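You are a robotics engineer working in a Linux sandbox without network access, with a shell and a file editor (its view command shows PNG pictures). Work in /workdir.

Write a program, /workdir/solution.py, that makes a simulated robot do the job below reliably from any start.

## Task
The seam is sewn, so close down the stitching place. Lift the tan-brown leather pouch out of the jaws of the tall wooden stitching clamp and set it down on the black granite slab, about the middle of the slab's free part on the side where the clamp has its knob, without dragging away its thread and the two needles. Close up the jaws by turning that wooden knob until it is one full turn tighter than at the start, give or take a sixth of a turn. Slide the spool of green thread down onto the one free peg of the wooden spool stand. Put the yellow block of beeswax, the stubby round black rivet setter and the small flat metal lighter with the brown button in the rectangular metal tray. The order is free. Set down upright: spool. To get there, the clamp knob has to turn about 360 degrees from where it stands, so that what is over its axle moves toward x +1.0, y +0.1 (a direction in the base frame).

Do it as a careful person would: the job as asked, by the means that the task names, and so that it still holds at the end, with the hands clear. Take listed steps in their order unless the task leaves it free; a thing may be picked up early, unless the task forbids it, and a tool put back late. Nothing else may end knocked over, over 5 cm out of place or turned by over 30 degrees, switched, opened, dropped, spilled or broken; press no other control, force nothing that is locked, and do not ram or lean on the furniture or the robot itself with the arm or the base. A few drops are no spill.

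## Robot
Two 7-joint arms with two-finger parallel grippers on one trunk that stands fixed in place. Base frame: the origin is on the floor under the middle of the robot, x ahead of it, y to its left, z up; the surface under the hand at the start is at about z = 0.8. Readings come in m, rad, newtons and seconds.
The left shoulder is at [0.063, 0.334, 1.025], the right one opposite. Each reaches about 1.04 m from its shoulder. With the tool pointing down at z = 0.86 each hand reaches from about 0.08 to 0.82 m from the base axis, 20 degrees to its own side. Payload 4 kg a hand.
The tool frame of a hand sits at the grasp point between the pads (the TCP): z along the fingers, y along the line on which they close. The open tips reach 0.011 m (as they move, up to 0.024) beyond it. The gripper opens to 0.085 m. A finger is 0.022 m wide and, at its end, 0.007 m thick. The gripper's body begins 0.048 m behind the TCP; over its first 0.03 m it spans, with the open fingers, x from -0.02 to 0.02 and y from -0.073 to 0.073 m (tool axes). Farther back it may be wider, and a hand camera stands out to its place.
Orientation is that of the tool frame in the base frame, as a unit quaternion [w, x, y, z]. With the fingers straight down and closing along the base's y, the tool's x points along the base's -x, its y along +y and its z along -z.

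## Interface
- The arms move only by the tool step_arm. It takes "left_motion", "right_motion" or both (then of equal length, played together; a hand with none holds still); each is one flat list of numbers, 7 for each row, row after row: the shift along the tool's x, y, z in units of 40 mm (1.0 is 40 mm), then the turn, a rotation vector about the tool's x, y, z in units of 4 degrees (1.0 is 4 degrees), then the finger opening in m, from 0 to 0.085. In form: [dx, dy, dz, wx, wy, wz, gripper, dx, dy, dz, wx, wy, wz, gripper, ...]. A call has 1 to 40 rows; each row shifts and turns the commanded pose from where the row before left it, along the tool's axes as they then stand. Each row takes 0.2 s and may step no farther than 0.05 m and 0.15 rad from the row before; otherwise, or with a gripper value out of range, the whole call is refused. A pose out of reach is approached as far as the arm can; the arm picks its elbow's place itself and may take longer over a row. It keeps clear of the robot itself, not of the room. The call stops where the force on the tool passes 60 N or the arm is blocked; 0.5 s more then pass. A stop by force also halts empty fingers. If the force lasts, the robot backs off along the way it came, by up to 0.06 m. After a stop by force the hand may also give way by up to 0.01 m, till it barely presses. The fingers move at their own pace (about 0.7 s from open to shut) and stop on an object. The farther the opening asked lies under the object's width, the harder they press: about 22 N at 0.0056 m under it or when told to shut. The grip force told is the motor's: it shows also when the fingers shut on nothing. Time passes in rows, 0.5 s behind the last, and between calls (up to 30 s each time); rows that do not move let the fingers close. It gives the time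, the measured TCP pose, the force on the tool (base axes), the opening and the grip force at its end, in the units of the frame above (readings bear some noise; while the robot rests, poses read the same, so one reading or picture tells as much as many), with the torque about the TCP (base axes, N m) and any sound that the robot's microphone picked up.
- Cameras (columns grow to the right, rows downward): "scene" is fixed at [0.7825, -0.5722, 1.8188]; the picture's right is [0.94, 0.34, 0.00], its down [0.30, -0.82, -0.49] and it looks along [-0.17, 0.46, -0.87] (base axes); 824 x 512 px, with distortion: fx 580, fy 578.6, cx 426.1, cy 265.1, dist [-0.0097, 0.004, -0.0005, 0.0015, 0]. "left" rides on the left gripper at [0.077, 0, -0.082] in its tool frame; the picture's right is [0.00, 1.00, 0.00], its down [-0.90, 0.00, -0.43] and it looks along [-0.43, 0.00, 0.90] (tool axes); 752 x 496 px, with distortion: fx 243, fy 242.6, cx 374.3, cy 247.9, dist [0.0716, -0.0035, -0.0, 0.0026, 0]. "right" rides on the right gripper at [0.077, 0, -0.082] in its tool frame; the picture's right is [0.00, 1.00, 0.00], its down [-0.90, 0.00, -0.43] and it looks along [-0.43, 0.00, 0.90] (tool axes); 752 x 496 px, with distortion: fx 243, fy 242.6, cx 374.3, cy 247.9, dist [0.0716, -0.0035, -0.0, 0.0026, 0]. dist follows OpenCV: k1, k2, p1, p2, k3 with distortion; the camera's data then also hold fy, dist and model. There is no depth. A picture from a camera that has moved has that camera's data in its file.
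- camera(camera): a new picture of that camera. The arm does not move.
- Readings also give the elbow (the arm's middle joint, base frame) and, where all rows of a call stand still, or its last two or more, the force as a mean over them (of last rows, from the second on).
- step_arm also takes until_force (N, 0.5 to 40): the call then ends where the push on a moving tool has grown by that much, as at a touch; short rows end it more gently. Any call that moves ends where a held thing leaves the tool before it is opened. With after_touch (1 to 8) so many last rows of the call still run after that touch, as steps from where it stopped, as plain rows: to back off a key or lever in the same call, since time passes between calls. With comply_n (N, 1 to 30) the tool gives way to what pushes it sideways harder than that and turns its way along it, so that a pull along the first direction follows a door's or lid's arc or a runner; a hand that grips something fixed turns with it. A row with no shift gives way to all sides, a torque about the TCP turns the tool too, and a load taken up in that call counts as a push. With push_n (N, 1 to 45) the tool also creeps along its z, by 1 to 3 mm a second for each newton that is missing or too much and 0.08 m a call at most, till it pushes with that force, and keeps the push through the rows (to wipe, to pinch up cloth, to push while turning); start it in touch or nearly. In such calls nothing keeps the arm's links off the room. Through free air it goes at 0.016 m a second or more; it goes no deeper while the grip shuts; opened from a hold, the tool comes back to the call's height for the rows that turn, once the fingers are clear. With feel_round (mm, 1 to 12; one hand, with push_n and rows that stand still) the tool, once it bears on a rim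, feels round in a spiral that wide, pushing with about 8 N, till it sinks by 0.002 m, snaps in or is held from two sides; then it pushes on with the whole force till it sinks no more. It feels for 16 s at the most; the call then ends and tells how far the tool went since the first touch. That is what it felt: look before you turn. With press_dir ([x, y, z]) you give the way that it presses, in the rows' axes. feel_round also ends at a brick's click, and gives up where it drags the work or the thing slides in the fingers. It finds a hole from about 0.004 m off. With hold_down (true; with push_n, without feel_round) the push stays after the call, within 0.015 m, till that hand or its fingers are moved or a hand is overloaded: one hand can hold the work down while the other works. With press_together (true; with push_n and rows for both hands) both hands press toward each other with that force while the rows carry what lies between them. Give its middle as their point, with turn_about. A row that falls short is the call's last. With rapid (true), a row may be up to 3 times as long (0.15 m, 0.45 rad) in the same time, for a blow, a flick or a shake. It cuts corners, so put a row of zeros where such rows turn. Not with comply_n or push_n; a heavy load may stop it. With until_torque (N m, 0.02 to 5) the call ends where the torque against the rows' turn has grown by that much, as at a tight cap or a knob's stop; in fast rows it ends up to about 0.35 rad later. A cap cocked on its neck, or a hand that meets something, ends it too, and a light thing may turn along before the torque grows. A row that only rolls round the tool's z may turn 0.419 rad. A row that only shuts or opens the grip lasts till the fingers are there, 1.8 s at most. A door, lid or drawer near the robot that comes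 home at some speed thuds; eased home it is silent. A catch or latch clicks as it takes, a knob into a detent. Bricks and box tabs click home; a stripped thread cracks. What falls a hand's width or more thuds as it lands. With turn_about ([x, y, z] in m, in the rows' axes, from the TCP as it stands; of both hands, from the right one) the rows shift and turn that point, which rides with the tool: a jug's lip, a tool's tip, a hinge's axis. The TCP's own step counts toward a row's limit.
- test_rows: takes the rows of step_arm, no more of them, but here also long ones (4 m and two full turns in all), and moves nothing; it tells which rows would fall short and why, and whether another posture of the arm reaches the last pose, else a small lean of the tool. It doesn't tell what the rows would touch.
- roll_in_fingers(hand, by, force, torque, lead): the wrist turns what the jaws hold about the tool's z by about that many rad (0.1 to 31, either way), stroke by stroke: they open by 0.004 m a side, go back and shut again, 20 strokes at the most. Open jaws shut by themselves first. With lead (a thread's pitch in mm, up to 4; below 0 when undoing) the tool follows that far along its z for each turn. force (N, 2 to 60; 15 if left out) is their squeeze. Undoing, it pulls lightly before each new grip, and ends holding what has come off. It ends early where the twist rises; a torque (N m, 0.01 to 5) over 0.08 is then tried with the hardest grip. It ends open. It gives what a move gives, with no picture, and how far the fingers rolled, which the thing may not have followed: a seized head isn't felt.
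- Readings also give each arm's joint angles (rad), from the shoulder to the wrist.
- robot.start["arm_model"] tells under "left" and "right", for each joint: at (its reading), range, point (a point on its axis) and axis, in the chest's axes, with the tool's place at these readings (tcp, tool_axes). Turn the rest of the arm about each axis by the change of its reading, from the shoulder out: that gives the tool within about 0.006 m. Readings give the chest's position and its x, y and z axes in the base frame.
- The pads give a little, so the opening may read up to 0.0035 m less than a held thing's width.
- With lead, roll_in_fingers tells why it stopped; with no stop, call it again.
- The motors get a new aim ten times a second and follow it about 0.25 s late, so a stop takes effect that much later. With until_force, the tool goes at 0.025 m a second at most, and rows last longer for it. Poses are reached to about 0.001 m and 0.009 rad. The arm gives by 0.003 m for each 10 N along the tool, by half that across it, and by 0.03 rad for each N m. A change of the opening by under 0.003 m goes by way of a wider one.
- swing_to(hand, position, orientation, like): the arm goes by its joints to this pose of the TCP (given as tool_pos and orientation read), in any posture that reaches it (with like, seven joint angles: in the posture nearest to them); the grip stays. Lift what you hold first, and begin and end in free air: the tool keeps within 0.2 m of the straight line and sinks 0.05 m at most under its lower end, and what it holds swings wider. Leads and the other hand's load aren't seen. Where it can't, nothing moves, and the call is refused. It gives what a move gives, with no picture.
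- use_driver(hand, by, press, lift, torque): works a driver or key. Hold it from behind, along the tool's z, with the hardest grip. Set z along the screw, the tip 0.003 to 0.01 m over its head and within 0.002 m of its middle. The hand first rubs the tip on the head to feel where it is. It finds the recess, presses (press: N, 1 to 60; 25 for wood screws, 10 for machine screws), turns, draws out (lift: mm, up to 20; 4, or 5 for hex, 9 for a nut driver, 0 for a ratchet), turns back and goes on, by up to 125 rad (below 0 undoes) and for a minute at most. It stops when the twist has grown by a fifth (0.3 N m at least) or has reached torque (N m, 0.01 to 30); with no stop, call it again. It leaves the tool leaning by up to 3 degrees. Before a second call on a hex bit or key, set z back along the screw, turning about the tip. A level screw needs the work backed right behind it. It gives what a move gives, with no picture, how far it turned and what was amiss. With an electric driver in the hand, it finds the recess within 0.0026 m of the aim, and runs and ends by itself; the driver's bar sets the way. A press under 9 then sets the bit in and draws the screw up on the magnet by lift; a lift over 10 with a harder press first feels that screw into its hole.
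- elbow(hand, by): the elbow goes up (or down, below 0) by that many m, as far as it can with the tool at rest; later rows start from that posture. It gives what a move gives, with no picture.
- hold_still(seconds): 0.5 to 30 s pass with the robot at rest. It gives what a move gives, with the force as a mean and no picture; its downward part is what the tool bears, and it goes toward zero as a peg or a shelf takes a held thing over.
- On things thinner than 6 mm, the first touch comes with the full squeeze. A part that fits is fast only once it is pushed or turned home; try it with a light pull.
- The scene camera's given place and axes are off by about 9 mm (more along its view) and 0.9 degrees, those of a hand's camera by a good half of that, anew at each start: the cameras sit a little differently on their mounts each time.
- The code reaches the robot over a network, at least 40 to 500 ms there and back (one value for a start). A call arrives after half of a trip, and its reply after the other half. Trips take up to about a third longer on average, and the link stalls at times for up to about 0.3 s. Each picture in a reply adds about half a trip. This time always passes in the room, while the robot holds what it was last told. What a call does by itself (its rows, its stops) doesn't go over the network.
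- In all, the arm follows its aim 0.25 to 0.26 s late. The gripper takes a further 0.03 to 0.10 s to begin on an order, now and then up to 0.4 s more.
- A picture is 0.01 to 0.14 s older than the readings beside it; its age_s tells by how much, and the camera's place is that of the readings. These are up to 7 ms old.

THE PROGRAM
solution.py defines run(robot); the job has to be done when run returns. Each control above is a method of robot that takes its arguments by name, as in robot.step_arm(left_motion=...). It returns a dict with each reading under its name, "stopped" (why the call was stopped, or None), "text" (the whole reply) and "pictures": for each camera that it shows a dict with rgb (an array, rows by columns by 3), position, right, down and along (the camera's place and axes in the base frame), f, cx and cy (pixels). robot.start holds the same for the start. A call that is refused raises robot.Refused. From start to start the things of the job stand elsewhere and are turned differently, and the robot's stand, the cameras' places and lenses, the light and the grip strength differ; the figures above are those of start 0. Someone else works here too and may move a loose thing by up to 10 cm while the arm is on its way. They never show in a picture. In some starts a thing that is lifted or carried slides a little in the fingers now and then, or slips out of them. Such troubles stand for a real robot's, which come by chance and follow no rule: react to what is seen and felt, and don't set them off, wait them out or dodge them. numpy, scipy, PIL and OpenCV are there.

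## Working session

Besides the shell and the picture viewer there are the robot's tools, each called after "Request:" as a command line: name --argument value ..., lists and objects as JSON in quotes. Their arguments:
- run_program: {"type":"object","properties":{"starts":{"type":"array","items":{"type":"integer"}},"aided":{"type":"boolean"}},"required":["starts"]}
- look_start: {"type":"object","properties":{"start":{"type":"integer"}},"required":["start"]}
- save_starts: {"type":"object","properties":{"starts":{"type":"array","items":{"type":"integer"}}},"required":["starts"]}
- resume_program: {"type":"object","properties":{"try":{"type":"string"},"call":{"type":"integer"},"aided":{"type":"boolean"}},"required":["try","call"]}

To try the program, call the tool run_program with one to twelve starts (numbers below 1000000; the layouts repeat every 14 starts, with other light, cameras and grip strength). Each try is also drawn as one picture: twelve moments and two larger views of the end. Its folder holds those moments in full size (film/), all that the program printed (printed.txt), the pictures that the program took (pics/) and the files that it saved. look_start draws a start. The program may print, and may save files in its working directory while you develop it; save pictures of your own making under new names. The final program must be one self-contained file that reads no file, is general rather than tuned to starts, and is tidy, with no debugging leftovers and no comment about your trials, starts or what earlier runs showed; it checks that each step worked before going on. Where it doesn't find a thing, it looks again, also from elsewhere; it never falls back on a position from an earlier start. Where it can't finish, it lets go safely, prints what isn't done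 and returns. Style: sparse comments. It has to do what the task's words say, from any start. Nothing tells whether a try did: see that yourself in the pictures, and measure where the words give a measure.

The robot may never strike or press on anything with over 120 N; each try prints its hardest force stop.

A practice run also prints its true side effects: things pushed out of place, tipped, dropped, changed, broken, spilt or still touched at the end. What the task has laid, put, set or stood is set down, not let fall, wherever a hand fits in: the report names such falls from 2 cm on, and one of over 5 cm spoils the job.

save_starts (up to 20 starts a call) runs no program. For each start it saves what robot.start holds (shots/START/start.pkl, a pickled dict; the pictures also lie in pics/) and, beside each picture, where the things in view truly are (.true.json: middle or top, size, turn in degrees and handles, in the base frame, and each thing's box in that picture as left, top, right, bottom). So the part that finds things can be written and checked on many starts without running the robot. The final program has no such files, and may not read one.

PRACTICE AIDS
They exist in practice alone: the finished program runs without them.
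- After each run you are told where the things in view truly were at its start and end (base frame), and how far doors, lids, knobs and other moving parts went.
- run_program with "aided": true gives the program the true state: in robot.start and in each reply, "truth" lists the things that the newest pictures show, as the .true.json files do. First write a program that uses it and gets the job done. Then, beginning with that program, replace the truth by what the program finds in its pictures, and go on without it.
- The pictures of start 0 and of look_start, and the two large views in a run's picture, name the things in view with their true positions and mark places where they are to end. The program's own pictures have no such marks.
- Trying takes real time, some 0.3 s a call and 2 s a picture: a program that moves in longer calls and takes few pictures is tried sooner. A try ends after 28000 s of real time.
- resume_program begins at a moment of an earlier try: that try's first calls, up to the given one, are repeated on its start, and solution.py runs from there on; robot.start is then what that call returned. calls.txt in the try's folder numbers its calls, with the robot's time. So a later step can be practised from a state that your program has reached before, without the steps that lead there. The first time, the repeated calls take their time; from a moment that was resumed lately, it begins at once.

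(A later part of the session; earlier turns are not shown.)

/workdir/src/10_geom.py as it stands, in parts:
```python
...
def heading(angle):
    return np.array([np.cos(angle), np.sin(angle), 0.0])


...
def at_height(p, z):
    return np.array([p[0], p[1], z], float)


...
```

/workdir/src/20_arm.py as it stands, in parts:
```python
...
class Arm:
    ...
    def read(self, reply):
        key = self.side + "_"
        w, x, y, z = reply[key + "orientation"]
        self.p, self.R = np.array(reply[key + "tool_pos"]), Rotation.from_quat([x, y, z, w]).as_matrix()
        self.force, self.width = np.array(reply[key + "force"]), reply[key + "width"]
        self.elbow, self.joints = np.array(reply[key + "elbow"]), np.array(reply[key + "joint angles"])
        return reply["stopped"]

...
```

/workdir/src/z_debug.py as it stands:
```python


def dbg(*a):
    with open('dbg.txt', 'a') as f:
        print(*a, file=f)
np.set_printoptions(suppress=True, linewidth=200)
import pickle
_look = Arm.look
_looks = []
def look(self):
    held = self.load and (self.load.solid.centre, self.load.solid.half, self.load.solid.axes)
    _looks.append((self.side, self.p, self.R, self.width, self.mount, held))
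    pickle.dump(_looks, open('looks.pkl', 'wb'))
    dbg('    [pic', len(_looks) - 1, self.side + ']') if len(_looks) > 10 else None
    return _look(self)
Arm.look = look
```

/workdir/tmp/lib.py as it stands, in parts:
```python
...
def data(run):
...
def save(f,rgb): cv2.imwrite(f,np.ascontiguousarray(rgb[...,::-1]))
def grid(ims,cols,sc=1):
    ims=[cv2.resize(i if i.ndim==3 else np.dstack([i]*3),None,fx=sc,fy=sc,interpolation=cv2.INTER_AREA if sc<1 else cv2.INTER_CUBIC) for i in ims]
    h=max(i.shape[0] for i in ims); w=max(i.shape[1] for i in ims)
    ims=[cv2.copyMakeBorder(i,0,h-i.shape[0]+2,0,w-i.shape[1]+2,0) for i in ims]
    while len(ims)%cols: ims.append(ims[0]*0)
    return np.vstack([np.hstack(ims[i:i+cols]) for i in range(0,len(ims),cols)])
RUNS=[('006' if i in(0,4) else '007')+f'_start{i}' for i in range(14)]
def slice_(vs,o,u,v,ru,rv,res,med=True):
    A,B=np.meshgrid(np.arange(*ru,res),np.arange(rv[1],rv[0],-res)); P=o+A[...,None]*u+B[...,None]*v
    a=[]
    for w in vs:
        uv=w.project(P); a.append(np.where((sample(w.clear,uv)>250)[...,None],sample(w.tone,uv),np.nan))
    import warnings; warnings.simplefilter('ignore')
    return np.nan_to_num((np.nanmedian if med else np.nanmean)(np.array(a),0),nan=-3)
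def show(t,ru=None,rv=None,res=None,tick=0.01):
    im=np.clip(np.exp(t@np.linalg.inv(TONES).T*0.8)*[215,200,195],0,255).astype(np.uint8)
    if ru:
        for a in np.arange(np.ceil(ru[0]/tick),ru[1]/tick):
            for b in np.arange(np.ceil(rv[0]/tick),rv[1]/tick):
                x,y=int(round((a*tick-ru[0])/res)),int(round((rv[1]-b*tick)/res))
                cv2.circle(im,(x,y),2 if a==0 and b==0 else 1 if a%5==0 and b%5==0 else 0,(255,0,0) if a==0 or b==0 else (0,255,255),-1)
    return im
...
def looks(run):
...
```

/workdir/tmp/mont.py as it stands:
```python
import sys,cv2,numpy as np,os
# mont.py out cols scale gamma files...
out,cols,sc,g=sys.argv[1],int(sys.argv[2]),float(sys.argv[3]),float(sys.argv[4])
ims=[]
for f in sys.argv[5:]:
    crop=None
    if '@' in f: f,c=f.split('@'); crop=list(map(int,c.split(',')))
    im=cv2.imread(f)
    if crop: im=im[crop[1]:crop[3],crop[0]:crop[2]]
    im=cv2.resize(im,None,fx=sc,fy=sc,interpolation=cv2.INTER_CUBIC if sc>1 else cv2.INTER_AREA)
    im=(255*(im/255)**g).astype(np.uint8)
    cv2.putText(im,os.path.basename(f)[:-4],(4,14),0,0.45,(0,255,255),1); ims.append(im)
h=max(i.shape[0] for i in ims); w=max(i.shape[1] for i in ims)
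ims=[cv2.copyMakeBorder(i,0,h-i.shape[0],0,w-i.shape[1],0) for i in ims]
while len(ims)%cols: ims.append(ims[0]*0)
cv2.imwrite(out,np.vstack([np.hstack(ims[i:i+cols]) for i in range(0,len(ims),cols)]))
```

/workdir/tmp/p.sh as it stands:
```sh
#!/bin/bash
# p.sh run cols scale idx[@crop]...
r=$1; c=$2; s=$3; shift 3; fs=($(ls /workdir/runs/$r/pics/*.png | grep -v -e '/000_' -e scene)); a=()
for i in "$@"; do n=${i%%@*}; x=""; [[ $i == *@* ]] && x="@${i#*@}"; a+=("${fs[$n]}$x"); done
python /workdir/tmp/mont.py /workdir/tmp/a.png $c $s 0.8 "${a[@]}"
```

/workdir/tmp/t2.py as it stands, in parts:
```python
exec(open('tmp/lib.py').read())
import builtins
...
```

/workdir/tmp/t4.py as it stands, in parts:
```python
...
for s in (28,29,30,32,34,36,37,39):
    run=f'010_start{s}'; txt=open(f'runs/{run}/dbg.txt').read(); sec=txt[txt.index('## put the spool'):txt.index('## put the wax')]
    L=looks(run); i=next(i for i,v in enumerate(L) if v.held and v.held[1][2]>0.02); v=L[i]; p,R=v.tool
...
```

View /workdir/tmp/a.png

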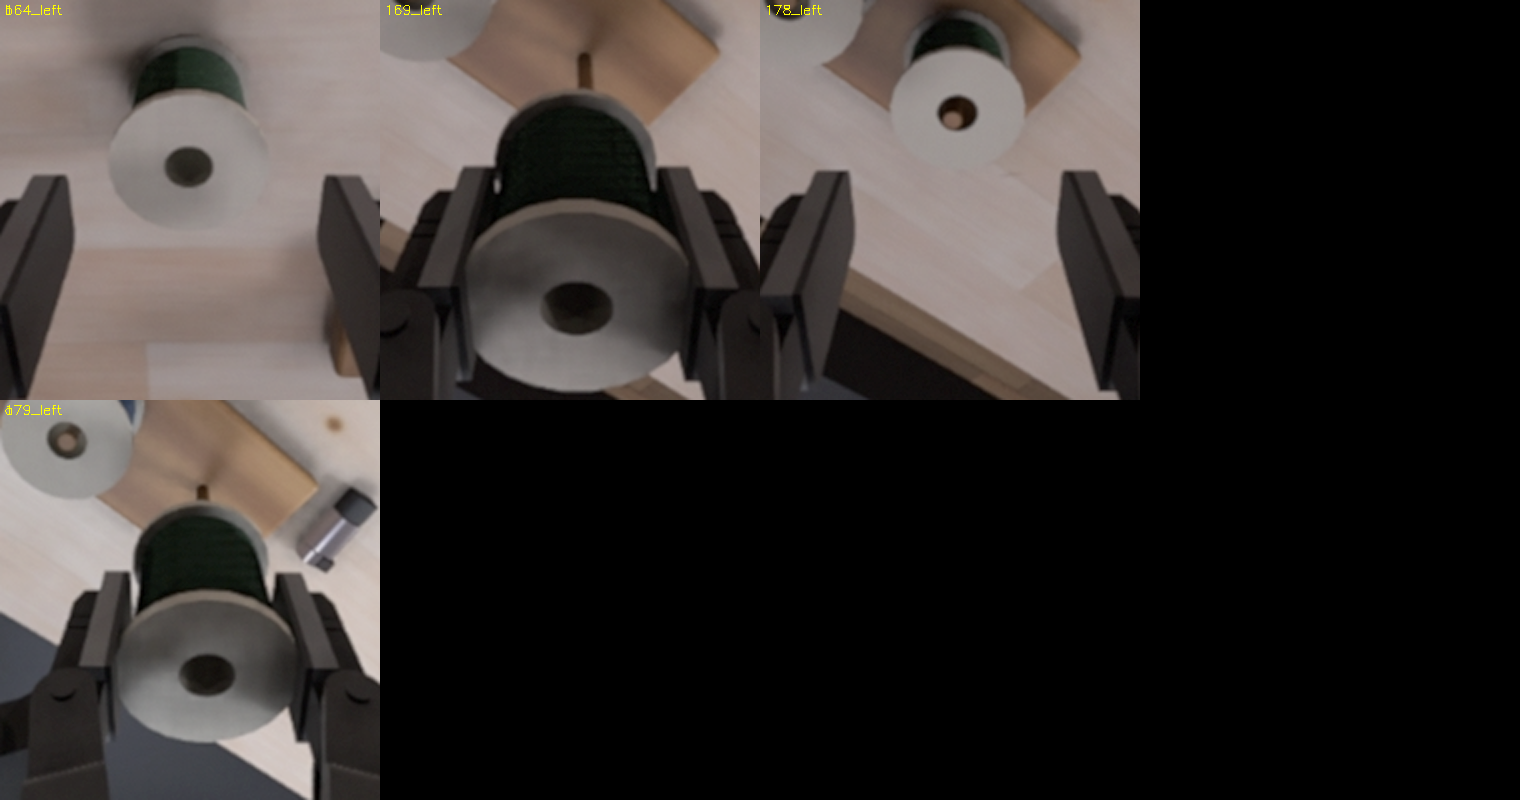

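```bash
cd /workdir && sed -n '/## put the lighter/,/## put the setter/p' runs/010_start34/dbg.txt; grep 'find lighter' runs/010_start34/dbg.txt | head -1; tmp/p.sh 010_start34 4 3 31@320,80,440,200 32@314,200,434,320 33@320,80,440,200 36@314,200,434,320
```

```text
## put the lighter in the tray
    [pic 31 right]
  find lighter [(0.55, [0.4631, -0.1355], -174), (0.37, [0.4514, -0.1599], -79)]
  take lighter right [ 0.4671 -0.135   0.8266] [ 0. -0.  0.] -20 0.0305
    [pic 32 right]
  again 0.34 [-0.0009  0.0026  0.    ] 8
  grip False [0.0012 0.001  0.0006] 0.0187 [-0.2 -0.5  0.2]
    [pic 33 right]
  find lighter [(0.59, [0.4625, -0.1295], -182), (0.32, [0.4441, -0.151], -103)]
  take lighter right [ 0.4665 -0.1296  0.8266] [ 0. -0.  0.] -29 0.0305
    [pic 34 right]
  again 0.36 [-0.      0.0039  0.    ] 6
  grip False [0.0008 0.0006 0.0001] 0.0187 [ 0.4 -0.4  0.6]
    [pic 35 right]
  find lighter [(0.57, [0.4629, -0.1237], 171), (0.37, [0.4467, -0.144], -91)]
  take lighter right [ 0.4669 -0.1243  0.8266] [ 0. -0.  0.] -36 0.0305
    [pic 36 right]
  again 0.38 [0.0002 0.0036 0.    ] 6
  grip False [-0.0036  0.0004 -0.0006] 0.015 [-0.1  0.7 -0.9]
    [pic 37 right]
  tray 0.38 [0.0012 0.0003 0.    ]
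  spot [-0.036  0.016 -0.004] 0.0035 90 tray [ 0.3354 -0.0607  0.8152] -57.2
  down True [ 0.     -0.0011  0.0256] 0.015 [-0.2  0.2  1.1]
  down True [-0.0063 -0.0082 -0.0001] 0.015 [0.4 0.6 1.2]
    [pic 38 right]
  tray 1.02 [-0.0019 -0.0011  0.    ]
  in tray True [ 0.3336 -0.0618  0.8152] wax [(0.73, [0.028, 0.012]), (0.26, [0.029, 0.033])]
  in tray True [ 0.3336 -0.0618  0.8152] lighter [(0.65, [-0.031, 0.013]), (0.49, [-0.043, -0.041])]
## put the setter in the tray
  find lighter [(0.61, [0.4636, -0.1417], 13), (0.41, [0.202, 0.4305], -91)]
```

View /workdir/tmp/a.png

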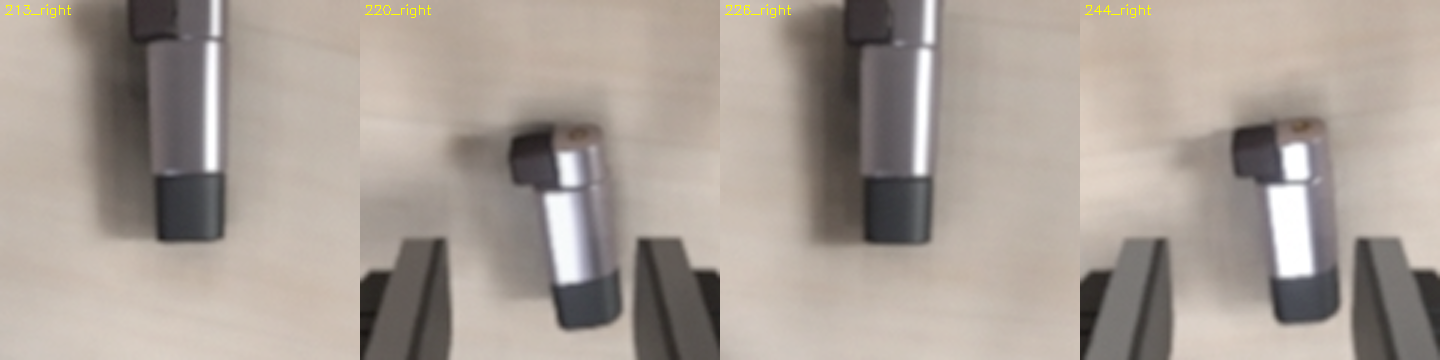

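```bash
cd /workdir && cat > tmp/t5.py <<'E'
exec(open('tmp/lib.py').read())
import re
cases=[]
TT={}
for n,r in enumerate(RUNS):
    d,V=data(r); TT[n]=d['T']; c,y=d['T']['lighter']; cases.append((f'e{n}',[V['lighter']],c,y+np.pi/2)); cases.append((f's{n}',d['survey'],c,y+np.pi/2))
for run in sorted(glob.glob('runs/010*')):
    run=run[5:]; s=int(run.split('start')[1]); txt=open(f'runs/{run}/dbg.txt').read(); sec=txt[txt.index('## put the lighter'):]
    i=int(re.search(r'pic (\d+)',sec)[1]); L=looks(run); c,y=TT[s%14]['lighter']
    cases+= [(f'l{s}',[L[i]],c,y+np.pi/2),(f'a{s}',[L[i+1]],c,y+np.pi/2),(f's{s}',L[:10],c,y+np.pi/2)]
pickle.dump(cases,open('tmp/lighter.pkl','wb'))
ims=[]
for k,vs,c,y in cases:
    if k[0]=='s': continue
    t=slice_(vs,at_height(c,0.811),heading(y),heading(y+np.pi/2),(-0.035,0.035),(-0.025,0.025),0.0003)
    im=show(t,(-0.035,0.035),(-0.025,0.025),0.0003); cv2.putText(im,k,(2,12),0,0.45,(255,255,0)); ims.append(im)
save('tmp/a.png',grid(ims,6))
E
python tmp/t5.py
```

```text
(no output)
```

View /workdir/tmp/a.png

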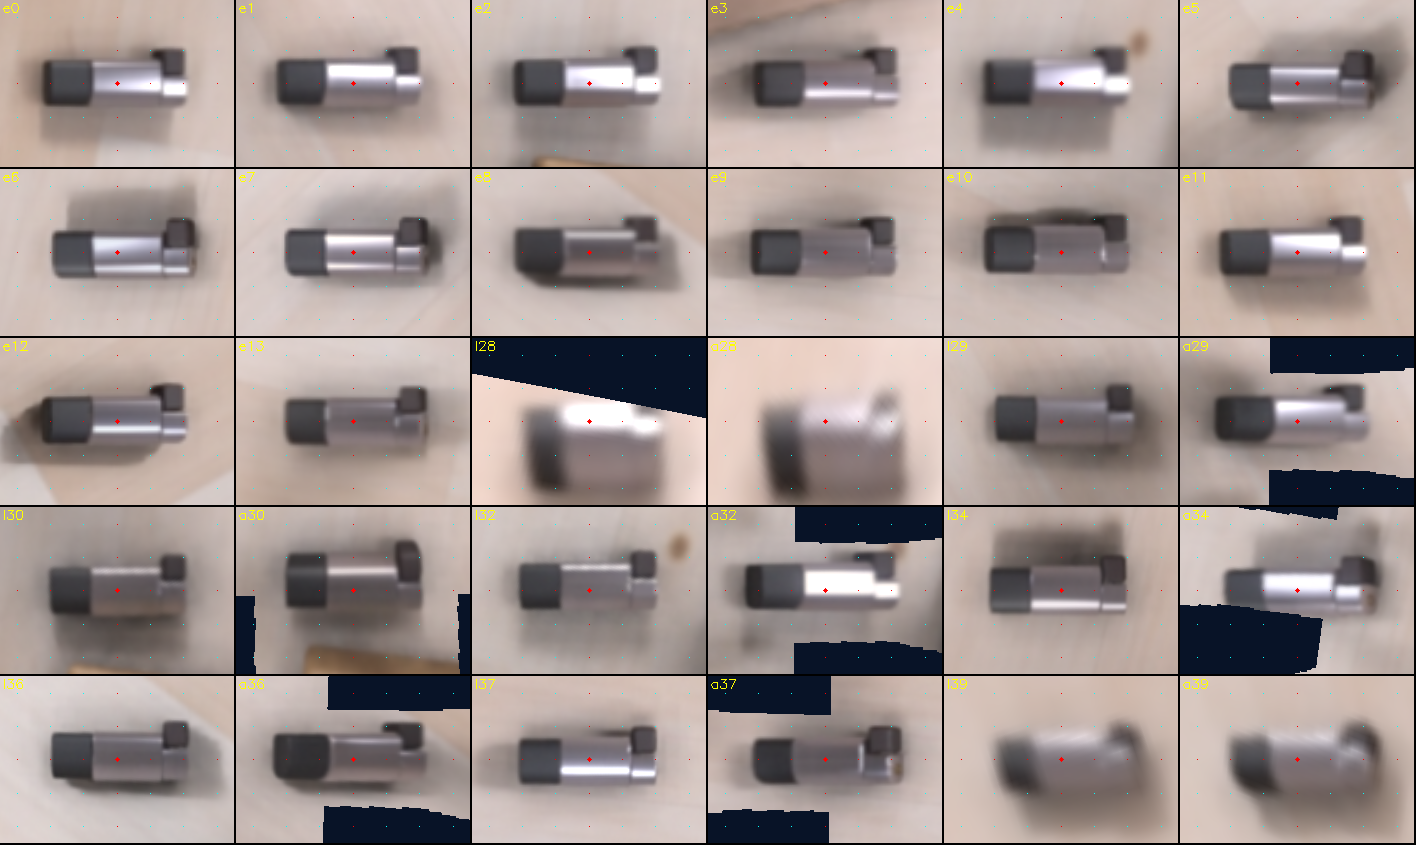

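```bash
cd /workdir && ls src tmp runs | head -100 && cat build.sh && cat src/10_geom.py src/20_arm.py
```

```text
runs:
002_start3
003_start3
004_start3
005_start0
006_start0
006_start4
007_start1
007_start10
007_start11
007_start12
007_start13
007_start2
007_start3
007_start5
007_start6
007_start7
007_start8
007_start9
008_start3
009_start14
009_start17
009_start25
010_start28
010_start29
010_start30
010_start32
010_start34
010_start36
010_start37
010_start39

src:
10_geom.py
20_arm.py
30_view.py
35_calib.py
40_match.py
45_looks.py
50_bench.py
60_hands.py
70_job.py
e1.py
e2.py
e3.py
e4.py
x_base.py
x_vis.py
z_debug.py

tmp:
a.png
b.png
bench_0.pkl
bench_1.pkl
bench_10.pkl
bench_11.pkl
bench_12.pkl
bench_13.pkl
bench_2.pkl
bench_3.pkl
bench_4.pkl
bench_5.pkl
bench_6.pkl
bench_7.pkl
bench_8.pkl
bench_9.pkl
c.png
cal_006_start0.pkl
cal_006_start4.pkl
cal_007_start1.pkl
cal_007_start10.pkl
cal_007_start11.pkl
cal_007_start12.pkl
cal_007_start13.pkl
cal_007_start2.pkl
cal_007_start3.pkl
cal_007_start5.pkl
cal_007_start6.pkl
cal_007_start7.pkl
cal_007_start8.pkl
cal_007_start9.pkl
lib.py
lighter.pkl
m.py
m0.png
m12.png
m4.png
m8.png
mont.py
o0
o1
p.sh
sub.py
t.py
t1.py
t2.py
t3.py
t4.py
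t5.py
#!/bin/bash
# build.sh [final]
cd /workdir
if [ "$1" = final ]; then cat src/[1-9]*.py | grep -v '# DEBUG' > solution.py; else cat src/[1-9]*.py | sed 's/print(\(.*\)  # DEBUG$/dbg(\1  # DEBUG/' > solution.py; cat src/z_debug.py >> solution.py; fi
python -m py_compile solution.py && wc -l solution.py
"""Close down a leather stitching place with a two-armed robot."""
import contextlib
import copy
import functools
import itertools
from collections import namedtuple

import cv2
import numpy as np
from scipy.optimize import least_squares, minimize
from scipy.spatial.transform import Rotation

UP = np.array([0.0, 0.0, 1.0])
DEG = np.pi / 180
OPEN = 0.085
BEND = 10 * DEG
CAMERA = np.array([0.077, 0.0, -0.082])


class Trouble(Exception):
    """A step did not work out; it may be tried again."""


def unit(v):
    v = np.asarray(v, float)
    return v / np.linalg.norm(v)


def rot(v):
    return cv2.Rodrigues(np.asarray(v, float))[0]


def rotvec(R):
    return Rotation.from_matrix(R).as_rotvec()


def heading(angle):
    return np.array([np.cos(angle), np.sin(angle), 0.0])


def bearing(v):
    return np.arctan2(v[1], v[0])


def wrap(angle, period=2 * np.pi):
    return (angle + period / 2) % period - period / 2


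def at_height(p, z):
    return np.array([p[0], p[1], z], float)


def apart(p, q):
    return np.hypot(p[0] - q[0], p[1] - q[1])


def frame(z, x):
    z = unit(z)
    x = unit(np.asarray(x, float) - np.dot(x, z) * z)
    return np.column_stack([x, np.cross(z, x), z])


def downward(yaw, tilt=0.0):
    """Tool pointing down, its camera on the side of yaw and its tips tilted that way."""
    return frame(heading(yaw) * np.sin(tilt) - UP * np.cos(tilt), heading(yaw))


class Solid:
    """A box in the room."""

    def __init__(self, centre, size, axes):
        self.centre, self.half, self.axes = np.array(centre, float), np.array(size) / 2, axes

    @property
    def yaw(self):
        return bearing(self.axes[:, 0])

    def distance(self, points):
        d = abs((points - self.centre) @ self.axes) - self.half
        return np.linalg.norm(np.maximum(d, 0), axis=-1) + np.minimum(d.max(-1), 0)

    def hit(self, origin, rays):
        enter, leave = 0, np.inf
        for axis, half in zip(self.axes.T, self.half):
            slope = rays @ axis + 1e-9
            middle, span = (self.centre - origin) @ axis / slope, half / abs(slope)
            enter, leave = np.maximum(enter, middle - span), np.minimum(leave, middle + span)
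        return enter < leave

    def part(self, offset, size):
        return Solid(self.centre + self.axes @ offset, size, self.axes)


def tip_reach(opening):
    """How far the finger tips stand beyond the TCP."""
    return np.interp(opening, [0, 0.025, 0.045, 0.065, OPEN], [0.024, 0.0238, 0.022, 0.018, 0.011])


@functools.lru_cache(None)
def hand_spheres(opening):
    """Points of the pads and spheres round the rest of the hand: x, y, z in the tool frame and a radius."""
    y, tip = opening / 2, tip_reach(opening)
    half = [(x, y + t, tip - d, 0) for x in (-0.011, 0, 0.011) for t in (0, 0.0075) for d in (0, 0.012, 0.024, 0.036)]
    half += [(x, y + 0.013, tip - d, 0) for x in (-0.0075, 0, 0.0075) for d in (0.005, 0.016, 0.028)]
    half += [(0, y + 0.014, tip - 0.05, 0.014), (0, 0.048 + 0.12 * opening, -0.068, 0.016), (0.077, 0.015, -0.1, 0.03)]
    middle = [(0, 0, -z, r) for z, r in ((0.085, 0.04), (0.14, 0.045), (0.2, 0.05), (0.26, 0.055), (0.31, 0.065))]
    return np.array(half + [(x, -y, z, r) for x, y, z, r in half] + middle)


class Arm:
    def __init__(self, robot, side):
        self.robot, self.side = robot, side
        self.sign = 1 if side == "left" else -1
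        model = robot.start["arm_model"][side]
        points = np.array(model["point"])
        self.shoulder = points[1] + robot.start["chest position"]
        self.upper, self.fore, self.hand = (
            np.linalg.norm(a - b) for a, b in ((points[1], points[3]), (points[3], points[5]), (points[5], model["tcp"])))
        yaw = self.sign * 25 * DEG
        self.home = at_height(self.shoulder + heading(yaw) * 0.34, 1.18), downward(yaw)
        self.easy_joints = [float(yaw * np.sign(model["axis"][0][2])), 0.1, 0, 1.4, 0, 1.65, 0]
        self.mount = np.zeros(6)
        self.read(robot.start)
        self.aim = self.p, self.R
        self.grip = OPEN
        self.load = None

    def read(self, reply):
        key = self.side + "_"
        w, x, y, z = reply[key + "orientation"]
        self.p, self.R = np.array(reply[key + "tool_pos"]), Rotation.from_quat([x, y, z, w]).as_matrix()
        self.force, self.width = np.array(reply[key + "force"]), reply[key + "width"]
        self.elbow, self.joints = np.array(reply[key + "elbow"]), np.array(reply[key + "joint angles"])
        return reply["stopped"]

    def twist(self, p, R):
        """The tool's lean from straight down, its roll away from the arm's own bearing, and that bearing."""
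        axis = np.cross(R[:, 2], UP)
        lean = axis * np.arctan2(np.linalg.norm(axis), -R[2, 2]) / (np.linalg.norm(axis) + 1e-12)
        out = bearing(p - R[:, 2] * self.hand - self.shoulder)
        return lean, wrap(bearing(rot(-lean) @ R[:, 0]) - out), out

    def posture(self, p, R):
        """Wrist and highest elbow for a tool pose, or None where it is out of reach."""
        wrist = p - R[:, 2] * self.hand
        d = np.linalg.norm(wrist - self.shoulder)
        if not 0.26 < d < self.upper + self.fore - 0.012 or apart(wrist, self.shoulder) < 0.13:
            return None
        line = (wrist - self.shoulder) / d
        along = (d * d + self.upper ** 2 - self.fore ** 2) / (2 * d)
        elbow = self.shoulder + line * along + unit(UP - line * line[2]) * np.sqrt(self.upper ** 2 - along ** 2)
        bent = unit(wrist - elbow) @ R[:, 2] < np.cos(1.98)
        return None if bent or abs(self.twist(p, R)[1]) > 135 * DEG else (wrist, elbow)

    def room(self, p, R, solids, level, opening=None, load=None):
        """The least distance of the arm and its load from the solids; negative if it does not fit or reach."""
        posture = self.posture(p, R)
        if posture is None:
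            return -1.0
        spheres = hand_spheres(round(self.width if opening is None else opening, 3))
        if load is not None:
            spheres = np.r_[spheres, np.c_[load, np.zeros(len(load))]]
        points = np.r_[p + spheres[:, :3] @ R.T, np.linspace(*posture, 4)[1:]]
        radii = np.r_[spheres[:, 3], [0.06] * 3]
        gaps = [(solid.distance(points) - radii).min() for solid in solids]
        return min(gaps + [(points[:, 2] - radii - level)[radii > 0].min()])

    def way(self, poses):
        """Close poses along straight lines from the present aim, with the wrist never rolling round the back."""
        way, (p0, R0) = [], self.aim
        for p, R in poses:
            ends = [np.r_[lean, roll + out] for lean, roll, out in (self.twist(p0, R0), self.twist(p, R))]
            n = int(np.ceil(max(np.linalg.norm(p - p0) / 0.035, np.linalg.norm(ends[1] - ends[0]) / 0.11) - 0.01))
            for t in np.linspace(0, 1, n + 1)[1:]:
                turn = ends[0] + (ends[1] - ends[0]) * t
                way.append((p0 + (p - p0) * t, rot(turn[:3]) @ downward(turn[3])))
            p0, R0 = p, R
        return way or poses[-1:]

    def path(self, poses, step=0.04, turn=0.12, rest=0, **options):
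        """Move through the poses; tells whether a touch that was asked for ended the move."""
        rows = []
        p0, R0 = self.aim
        for p, R in poses:
            w = rotvec(R0.T @ R)
            n = int(np.ceil(max(1, np.linalg.norm(p - p0) / step, np.linalg.norm(w) / turn)))
            for i in range(n):
                shift = (R0 @ rot(w * i / n)).T @ (p - p0) / n
                rows.append(np.r_[shift / 0.04, w / n / (4 * DEG), self.grip])
            p0, R0 = p, R
        rows += [np.r_[np.zeros(6), self.grip]] * rest
        self.aim = p0, R0
        for i in range(0, len(rows), 40):
            motion = {self.side + "_motion": np.ravel(rows[i:i + 40]).tolist()}
            stopped = self.read(self.robot.step_arm(**motion, **options))
            if stopped or np.linalg.norm(self.p - p0) > 0.02 and i + 40 >= len(rows):
                self.aim = self.p, self.R
                if options and stopped and "left the tool" not in stopped:
                    return True
                raise Trouble(f"the {self.side} arm stopped: {stopped or 'it fell short'}")
        return False

    def move(self, p, R=None, **options):
        return self.path([(np.array(p, float), self.aim[1] if R is None else R)], **options)

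    def shift(self, by, **options):
        return self.move(self.aim[0] + by, **options)

    def feel(self, by, force=4):
        """A slow move that ends at a touch."""
        return self.shift(by, step=0.003, until_force=force)

    def trim(self, p, R):
        """Take out what is left between the measured pose and this one."""
        for _ in range(3):
            off, askew = p - self.p, rotvec(R @ self.R.T)
            if np.linalg.norm(off) > 0.025 or np.linalg.norm(askew) > 0.1:
                raise Trouble(f"the {self.side} hand did not get to its place")
            if np.linalg.norm(askew) < 0.012:
                if np.linalg.norm(off) < 0.0008:
                    return
                askew = np.zeros(3)
            self.move(self.aim[0] + off, rot(askew) @ self.aim[1], rest=2)

    def fingers(self, opening):
        self.grip = float(np.clip(opening, 0, OPEN))
        self.path([self.aim])

    def unwind(self):
        """Swing home, into a posture with the elbow up and the joints far from their ends."""
        p, R = self.home
        if np.linalg.norm(self.p - p) > 0.02 or abs(self.joints - self.easy_joints).max() > 0.5:
            x, y, z, w = Rotation.from_matrix(R).as_quat().tolist()
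            self.read(self.robot.swing_to(hand=self.side, position=p.tolist(), orientation=[w, x, y, z], like=self.easy_joints))
            self.aim = self.p, self.R

    def raise_elbow(self):
        posture = self.posture(*self.aim)
        if posture and self.elbow[2] < posture[1][2] - 0.08:
            self.read(self.robot.elbow(hand=self.side, by=0.3))

    def look(self):
        view = View(self.robot.camera(camera=self.side)["pictures"][self.side], (self.p, self.R), self.width, self.mount)
        if self.load is None:
            return view
        held = self.load.solid
        return view.without([Solid(self.p + self.R @ held.centre, held.half * 2 + 0.006, self.R @ held.axes)])
```

```bash
cd /workdir && cat src/30_view.py src/35_calib.py src/40_match.py src/45_looks.py
```

```text
TONES = np.array([[1 / 3, 1 / 3, 1 / 3], [2.5, -2.5, 0], [1, 1, -2]])  # lightness, redness, yellowness against the bench


def box(low, high):
    return np.array([[x, y, z] for x in (low[0], high[0]) for y in (low[1], high[1]) for z in (low[2], high[2])])


def camera_axes(picture):
    u, _, vt = np.linalg.svd(np.column_stack([picture["right"], picture["down"], picture["along"]]))
    return u @ vt


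class View:
    """A picture of a hand camera with its geometry."""

    def __init__(self, picture, tool, opening, mount):
        self.rgb = np.ascontiguousarray(picture["rgb"], np.uint8)
        self.given = tool[0] + tool[1] @ CAMERA, camera_axes(picture)
        f = picture["f"]
        self.K = np.array([[f, 0, picture["cx"]], [0, picture.get("fy", f), picture["cy"]], [0, 0, 1]], float)
        self.dist = np.array(picture.get("dist", np.zeros(5)), float)
        self.remount(mount)
        self.clear = np.full(self.rgb.shape[:2], 255, np.uint8)
        tip = tip_reach(opening)
        pad = box((-0.012, opening / 2 - 0.002, tip - 0.04), (0.013, opening / 2 + 0.01, tip + 0.002))
        link = np.r_[box((-0.012, opening / 2 - 0.002, tip - 0.04), (0.016, opening / 2 + 0.016, tip - 0.035)),
                     box((-0.02, 0.015, -0.07), (0.02, 0.075, -0.05))]
        for part in (pad, link, box((-0.03, 0, -0.09), (0.032, 0.04, -0.06))):
            for side in (1, -1):
                corners = self.project(tool[0] + (part * [1, side, 1]) @ tool[1].T)
                cv2.fillConvexPoly(self.clear, cv2.convexHull(corners.astype(np.int32)), 0)
        log = np.log(cv2.GaussianBlur(self.rgb.astype(np.float32), (0, 0), 0.6) + 10)
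        seen = log[self.clear > 0][::7]
        light = seen.sum(1)
        self.tone = cv2.transform(log - np.median(seen[light > np.percentile(light, 70)], axis=0), TONES)

    def remount(self, mount):
        p, R = self.given
        self.p, self.R = p + R @ mount[:3], R @ rot(mount[3:])

    def without(self, solids):
        """The same view, blind where it shows these solids."""
        other, (rows, columns) = copy.copy(self), self.clear.shape
        u, v = np.meshgrid(np.arange(columns // 8 + 2) * 8, np.arange(rows // 8 + 2) * 8)
        sparse = (self.directions(np.dstack([u, v])) @ self.R.T).reshape(u.shape + (3,))
        rays = cv2.warpAffine(sparse, 4 * np.eye(2, 3), (columns // 2 + 1, rows // 2 + 1))
        free = np.ones(rays.shape[:2], np.float32)
        for solid in solids:
            free[solid.hit(self.p, rays)] = 0
        other.clear = self.clear * (cv2.warpAffine(free, 2 * np.eye(2, 3), (columns, rows)) > 0.5)
        return other

    def tone_at(self, points):
        """The median tone at those of the points that are in view."""
        pixels = self.project(np.reshape(points, (-1, 3)))
        tones = sample(self.tone, pixels)[sample(self.clear, pixels) == 255]
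        return np.median(tones, axis=0) if len(tones) else np.full(3, np.nan)

    def project(self, points):
        c = (np.asarray(points, float) - self.p) @ self.R
        z = np.maximum(c[..., 2], 1e-3)
        x, y = np.clip(c[..., 0] / z, -2, 2), np.clip(c[..., 1] / z, -2, 2)
        r = x * x + y * y
        k1, k2, p1, p2, k3 = self.dist
        g = 1 + r * (k1 + r * (k2 + r * k3))
        u = x * g + 2 * p1 * x * y + p2 * (r + 2 * x * x)
        v = y * g + 2 * p2 * x * y + p1 * (r + 2 * y * y)
        return np.stack([self.K[0, 0] * u + self.K[0, 2], self.K[1, 1] * v + self.K[1, 2]], -1)

    def directions(self, pixels):
        pixels = np.asarray(pixels, float).reshape(-1, 1, 2)
        n = cv2.undistortPointsIter(pixels, self.K, self.dist, None, None, (3, 30, 1e-6)).reshape(-1, 2)
        d = np.c_[n, np.ones(len(n))]
        return d / np.linalg.norm(d, axis=1)[:, None]


def tones_at(views, points):
    """The tone at each point, as most of the views show it."""
    tones = np.ma.stack([np.ma.array(sample(view.tone, pixels), mask=np.repeat(sample(view.clear, pixels) < 255, 3))
                         for view in views for pixels in [view.project(points)]])
    return np.ma.median(tones, axis=0).filled(np.nan)


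def sample(image, pixels):
    pixels = np.asarray(pixels, np.float32)
    values = cv2.remap(image, pixels.reshape(-1, pixels.shape[-2], 2), None, cv2.INTER_LINEAR)
    return values.reshape(pixels.shape[:-1] + image.shape[2:])


def calibrate(views):
    """Find how the camera really sits on its mount, and the bench's height, from points seen in several views."""
    sift = cv2.SIFT_create(2000, contrastThreshold=0.012, enable_precise_upscale=True)
    features = []
    for view in views:
        points, codes = sift.detectAndCompute(cv2.cvtColor(view.rgb, cv2.COLOR_RGB2GRAY), view.clear)
        features.append((view.directions([k.pt for k in points]), codes))
    pairs = [(i, j, features[i][0][m.queryIdx], features[j][0][m.trainIdx])
             for i in range(len(views)) for j in range(i)
             for m, second in cv2.BFMatcher().knnMatch(features[i][1], features[j][1], k=2)
             if m.distance < 0.75 * second.distance]
    first, second, ray1, ray2 = map(np.array, zip(*pairs))

    def meet(mount):
        for view in views:
            view.remount(mount)
        P, R = np.array([v.p for v in views]), np.array([v.R for v in views])
        a, b = np.einsum("nij,nj->ni", R[first], ray1), np.einsum("nij,nj->ni", R[second], ray2)
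        base, n = P[second] - P[first], np.cross(a, b)
        nn = (n * n).sum(1) + 1e-9
        s, t = (np.cross(base, b) * n).sum(1) / nn, (np.cross(base, a) * n).sum(1) / nn
        pixels = (base * n).sum(1) / np.sqrt(nn) / np.hypot(s, t) * views[0].K[0, 0]
        height = P[first, 2] + a[:, 2] * s
        return pixels, height, (np.minimum(s, t) > 0.08) & (nn > 0.01) & (height > 0.7)

    mount = np.zeros(6)
    for gate in (15, 4, 1.5):
        pixels, height, sound = meet(mount)
        good = sound & (abs(pixels) < gate)
        mount = least_squares(lambda m: np.r_[meet(m)[0][good], m / 0.03], mount,
                              loss="cauchy", f_scale=gate / 6, x_scale=0.01).x
    pixels, height, _ = meet(mount)
    counts, edges = np.histogram(height[good], np.arange(0.7, 0.9, 0.004))
    level = edges[counts.argmax()] + 0.002
    for _ in range(3):
        level = np.median(height[good & (abs(height - level) < 0.004)])
    return mount, level


def plate(length, width, corner=0.001, at=(0, 0)):
    """Signed distance to a rounded rectangle."""
    def distance(x, y):
        a, b = abs(x - at[0]) - length / 2 + corner, abs(y - at[1]) - width / 2 + corner
        return np.hypot(np.maximum(a, 0), np.maximum(b, 0)) + np.minimum(np.maximum(a, b), 0) - corner
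    return distance


def disc(diameter, at=(0, 0)):
    return plate(diameter, diameter, diameter / 2, at)


def star(x, y):
    return np.hypot(x, y) - 0.0256 - 0.0046 * np.cos(5 * np.arctan2(y, x))


def bent_strip(x, y):
    """The pouch's upper edge, whose free end bends to the side."""
    return plate(0.086, 0.0045, at=(0.005, 0))(x, y - np.maximum(-x, 0) * np.tan(BEND))


Match = namedtuple("Match", "score p angle")


class Pattern:
    """How a thing looks in one plane: patches of colour, and how much their outlines count against their colours."""

    def __init__(self, radius, grain, period, outline, colour, *patches):
        self.radius, self.grain, self.period = radius, grain, period
        self.outline, self.colour, self.patches = outline, colour, patches

    def features(self, image, seen, pixel):
        """Three channels of local contrast and two of edge direction."""
        known = np.dstack([image * seen[..., None], seen])
        near, wide = (cv2.GaussianBlur(known, (0, 0), k * self.grain / pixel) for k in (0.5, 3.5))
        contrast = (near[..., :3] / (near[..., 3:] + 1e-6) - wide[..., :3] / (wide[..., 3:] + 1e-6)) * seen[..., None]
        image = cv2.GaussianBlur(image, (0, 0), 0.7)
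        slope = (cv2.Sobel(image, -1, 1, 0) + 1j * cv2.Sobel(image, -1, 0, 1)) / 8
        twice = (slope * slope).sum(2)
        twice *= cv2.erode(seen, np.ones((3, 3))) / (abs(twice) + (0.003 if pixel >= self.grain else 0.001))
        return np.dstack([contrast, twice.real, twice.imag])

    def drawn(self, angle, pixel):
        n = int((self.radius + 7 * self.grain) / pixel)
        a, b = np.meshgrid(*[np.arange(-n, n + 1, dtype=np.float32) * pixel] * 2)
        cos, sin = float(np.cos(angle)), float(np.sin(angle))
        image, nearest = np.zeros(a.shape + (3,), np.float32), np.inf
        for shape, tone in self.patches:
            distance = shape(a * cos + b * sin, b * cos - a * sin)
            image += np.clip(0.5 - distance / pixel / 1.5, 0, 1)[..., None] * (np.float32(tone) - image)
            nearest = np.minimum(nearest, distance)
        window, inside = np.float32(nearest < 7 * self.grain), np.float32(nearest < -self.grain)
        return np.float32(self.features(image, np.ones_like(window), pixel) * window[..., None]), window, inside / inside.sum()

    def section(self, views, origin, axes, reach, pixel):
        """The views laid onto a plane and blended, the steep and near ones counting most."""
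        size = 2 * (int((self.radius + 7 * self.grain) / pixel) + int(np.ceil(reach / pixel))) + 1
        n = size // 4 + 2
        a, b = np.meshgrid(*[(np.arange(n) * 4 - size // 2) * pixel] * 2)
        points = origin + a[..., None] * axes[:, 0] + b[..., None] * axes[:, 1]
        total, weights = 0, 1e-6
        for view in views:
            weight = ((view.p - origin) @ axes[:, 2]) ** 4 / ((view.p - points) ** 2).sum(2) ** 3
            sparse = np.dstack([view.project(points), weight]).astype(np.float32)
            dense = cv2.warpAffine(sparse, 4 * np.eye(2, 3), (size, size))
            seen, image = np.float32(sample(view.clear, dense[..., :2]) == 255), sample(view.tone, dense[..., :2])
            fits = self.colour(*image.transpose(2, 0, 1)) if self.colour else seen
            weight = (seen * dense[..., 2])[..., None]
            total, weights = total + np.dstack([self.features(image, seen, pixel), fits]) * weight, weights + weight
        return np.float32(total / weights)

    def scan(self, views, origin, axes, reach, angles, pixel, count=1):
        field, volume = self.section(views, origin, axes, reach, pixel), []
        energy = (field[..., :3] ** 2).sum(2)
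        for angle in angles:
            template, window, inside = self.drawn(angle, pixel)
            colours, edges, score = template[..., :3], template[..., 3:], 0
            if self.outline > 0:
                score += self.outline * correlate(field[..., 3:5], edges) / (edges ** 2).sum()
            if self.outline < 1:
                both = (colours ** 2).sum() + correlate(energy, window)
                score += (1 - self.outline) * 2 * correlate(field[..., :3], colours) / both
            volume.append(score * np.minimum(correlate(field[..., 5], inside) / 0.6, 1) if self.colour else score)
        volume = np.array(volume)
        best, found = volume.max(0), []
        for _ in range(count):
            row, column = np.unravel_index(best.argmax(), best.shape)
            k = volume[:, row, column].argmax()
            place = np.array([peak(volume[k, row], column), peak(volume[k, :, column], row)]) - len(best) // 2
            angle = np.interp(peak(volume.max((1, 2)), k) if count == 1 else k, range(len(angles)), angles)
            found.append(Match(float(best[row, column]), origin + axes[:, :2] @ place * pixel, angle))
            cv2.circle(best, (int(column), int(row)), int(self.radius / pixel), -1, -1)
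        return found

    def find(self, views, origin, reach, angle=None, spread=0.0, axes=np.eye(3), count=1):
        """The best matches within reach of the origin, each searched for coarsely and then finely."""
        step = min(2.5 * self.grain / self.radius, self.period / 6)
        if angle is None:
            angle, spread = 0.0, self.period / 2
        turns = int(np.ceil(spread / step)) if step else 0
        rough = self.scan(views, origin, axes, reach, angle + step * np.arange(-turns, turns + 1), self.grain, count)
        fine = np.linspace(-step, step, 7 if step else 1)
        return sorted((self.scan(views, m.p, axes, 2 * self.grain, m.angle + fine, self.grain / 3)[0] for m in rough),
                      key=lambda m: -m.score)


def correlate(image, template):
    return cv2.matchTemplate(np.ascontiguousarray(image), np.ascontiguousarray(template), cv2.TM_CCORR)


def peak(values, i):
    if not 0 < i < len(values) - 1:
        return i
    before, at, after = values[i - 1:i + 2]
    return i + np.clip((after - before) / (2 * max(2 * at - before - after, 1e-9)), -0.5, 0.5)


BLACK, STEEL, YELLOW = (-1.3, -0.1, -0.15), (-0.6, -0.1, -0.3), (-0.4, 0.42, 1.45)
WHITE, HOLE, GREEN = (-0.05, -0.12, -0.08), (-1.0, -0.05, 0.1), (-1.0, -0.7, -0.1)
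WOOD, LEATHER = (-0.55, 0.45, 0.45), (-0.4, 1.15, 1.5)
PEGS = 0.06 * (np.arange(6) - 2.5)


def black(light, red, yellow):
    return (light < -0.55) & (abs(red + 0.08) < 0.28) & (abs(yellow + 0.35) < 0.7)


def grey(light, red, yellow):
    return (red < 0.03) & (red > -0.45) & (yellow < -0.03) & (yellow > -0.7)


def drab(light, red, yellow):
    return (abs(red) < 0.35) & (abs(yellow + 0.1) < 0.5)


def wooden(light, red, yellow):
    return (light < -0.2) & (light > -1.1) & (red > 0.12) & (red < 0.7) & (yellow > 0.1) & (yellow < 0.9)


def waxen(light, red, yellow):
    return (yellow > 0.9) & (red < 0.45 * yellow)


def white(light, red, yellow):
    return (light > -0.6) & (red < 0.03)


def bare(light, red, yellow):
    return (light > -0.3) & (abs(red) < 0.2) & (abs(yellow) < 0.3)


def tanned(light, red, yellow):
    return (red > 0.7) & (yellow > 0.8)


SLAB = Pattern(0.275, 0.005, np.pi, 0, black, (plate(0.304, 0.455, 0.008), BLACK))
FOOT = Pattern(0.107, 0.003, np.pi, 1, wooden, (plate(0.127, 0.169), WOOD))
BOARD = Pattern(0.194, 0.004, np.pi, 1, None, (plate(0.38, 0.07, 0.003), WOOD))
TRAY = Pattern(0.078, 0.003, np.pi, 1, grey, (plate(0.125, 0.085, 0.009), BLACK))
FLANGE = Pattern(0.021, 0.0015, 0, 0.7, white, (disc(0.041), (0.2, -0.12, -0.08)), (disc(0.0125), HOLE))
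WAX = Pattern(0.03, 0.003, np.pi, 0, waxen, (plate(0.05, 0.03, 0.003), YELLOW))
LIGHTER = Pattern(0.025, 0.002, 2 * np.pi, 0.4, drab, (plate(0.043, 0.0145), STEEL),
                  (plate(0.014, 0.0145, at=(-0.0145, 0)), BLACK), (plate(0.01, 0.008, at=(0.016, 0.007)), BLACK))
SETTER = Pattern(0.025, 0.002, 2 * np.pi, 0.4, black, (plate(0.044, 0.012), BLACK), (plate(0.025, 0.0195, at=(-0.0105, 0)), BLACK))
STAR = Pattern(0.031, 0.0012, 72 * DEG, 1, None, (star, WOOD), (disc(0.0205), BLACK))
SEAM = Pattern(0.05, 0.001, 2 * np.pi, 1, None, (bent_strip, WOOD))

# One way for a loose thing to lie: its pattern and that pattern's height, the score that counts as found, its size and its grips.
Rest = namedtuple("Rest", "pattern plane least size grips")
Grip = namedtuple("Grip", "width turn along across cost", defaults=(0, 0, 0, 0))
STANDING = Rest(FLANGE, 0.047, 0.58, (0.041, 0.041, 0.047), [Grip(0.041, turn) for turn in range(0, 180, 15)])
RESTS = {
    "setter": [Rest(SETTER, 0.01, 0.6, (0.044, 0.0195, 0.0195),
                    [Grip(0.0195, along=-0.007)] + [Grip(0.044, 90, across=k, cost=1) for k in (0, 0.004, -0.004)])],
    "lighter": [Rest(LIGHTER, 0.009, 0.52, (0.042, 0.02, 0.013), [Grip(0.0145, along=-0.004), Grip(0.042, 90, across=-0.003, cost=9)])],
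    "wax": [Rest(WAX, 0.013, 0.55, (0.05, 0.03, 0.018), [Grip(0.03), Grip(0.05, 90, cost=3)])],
    "spool": [STANDING],
}
```

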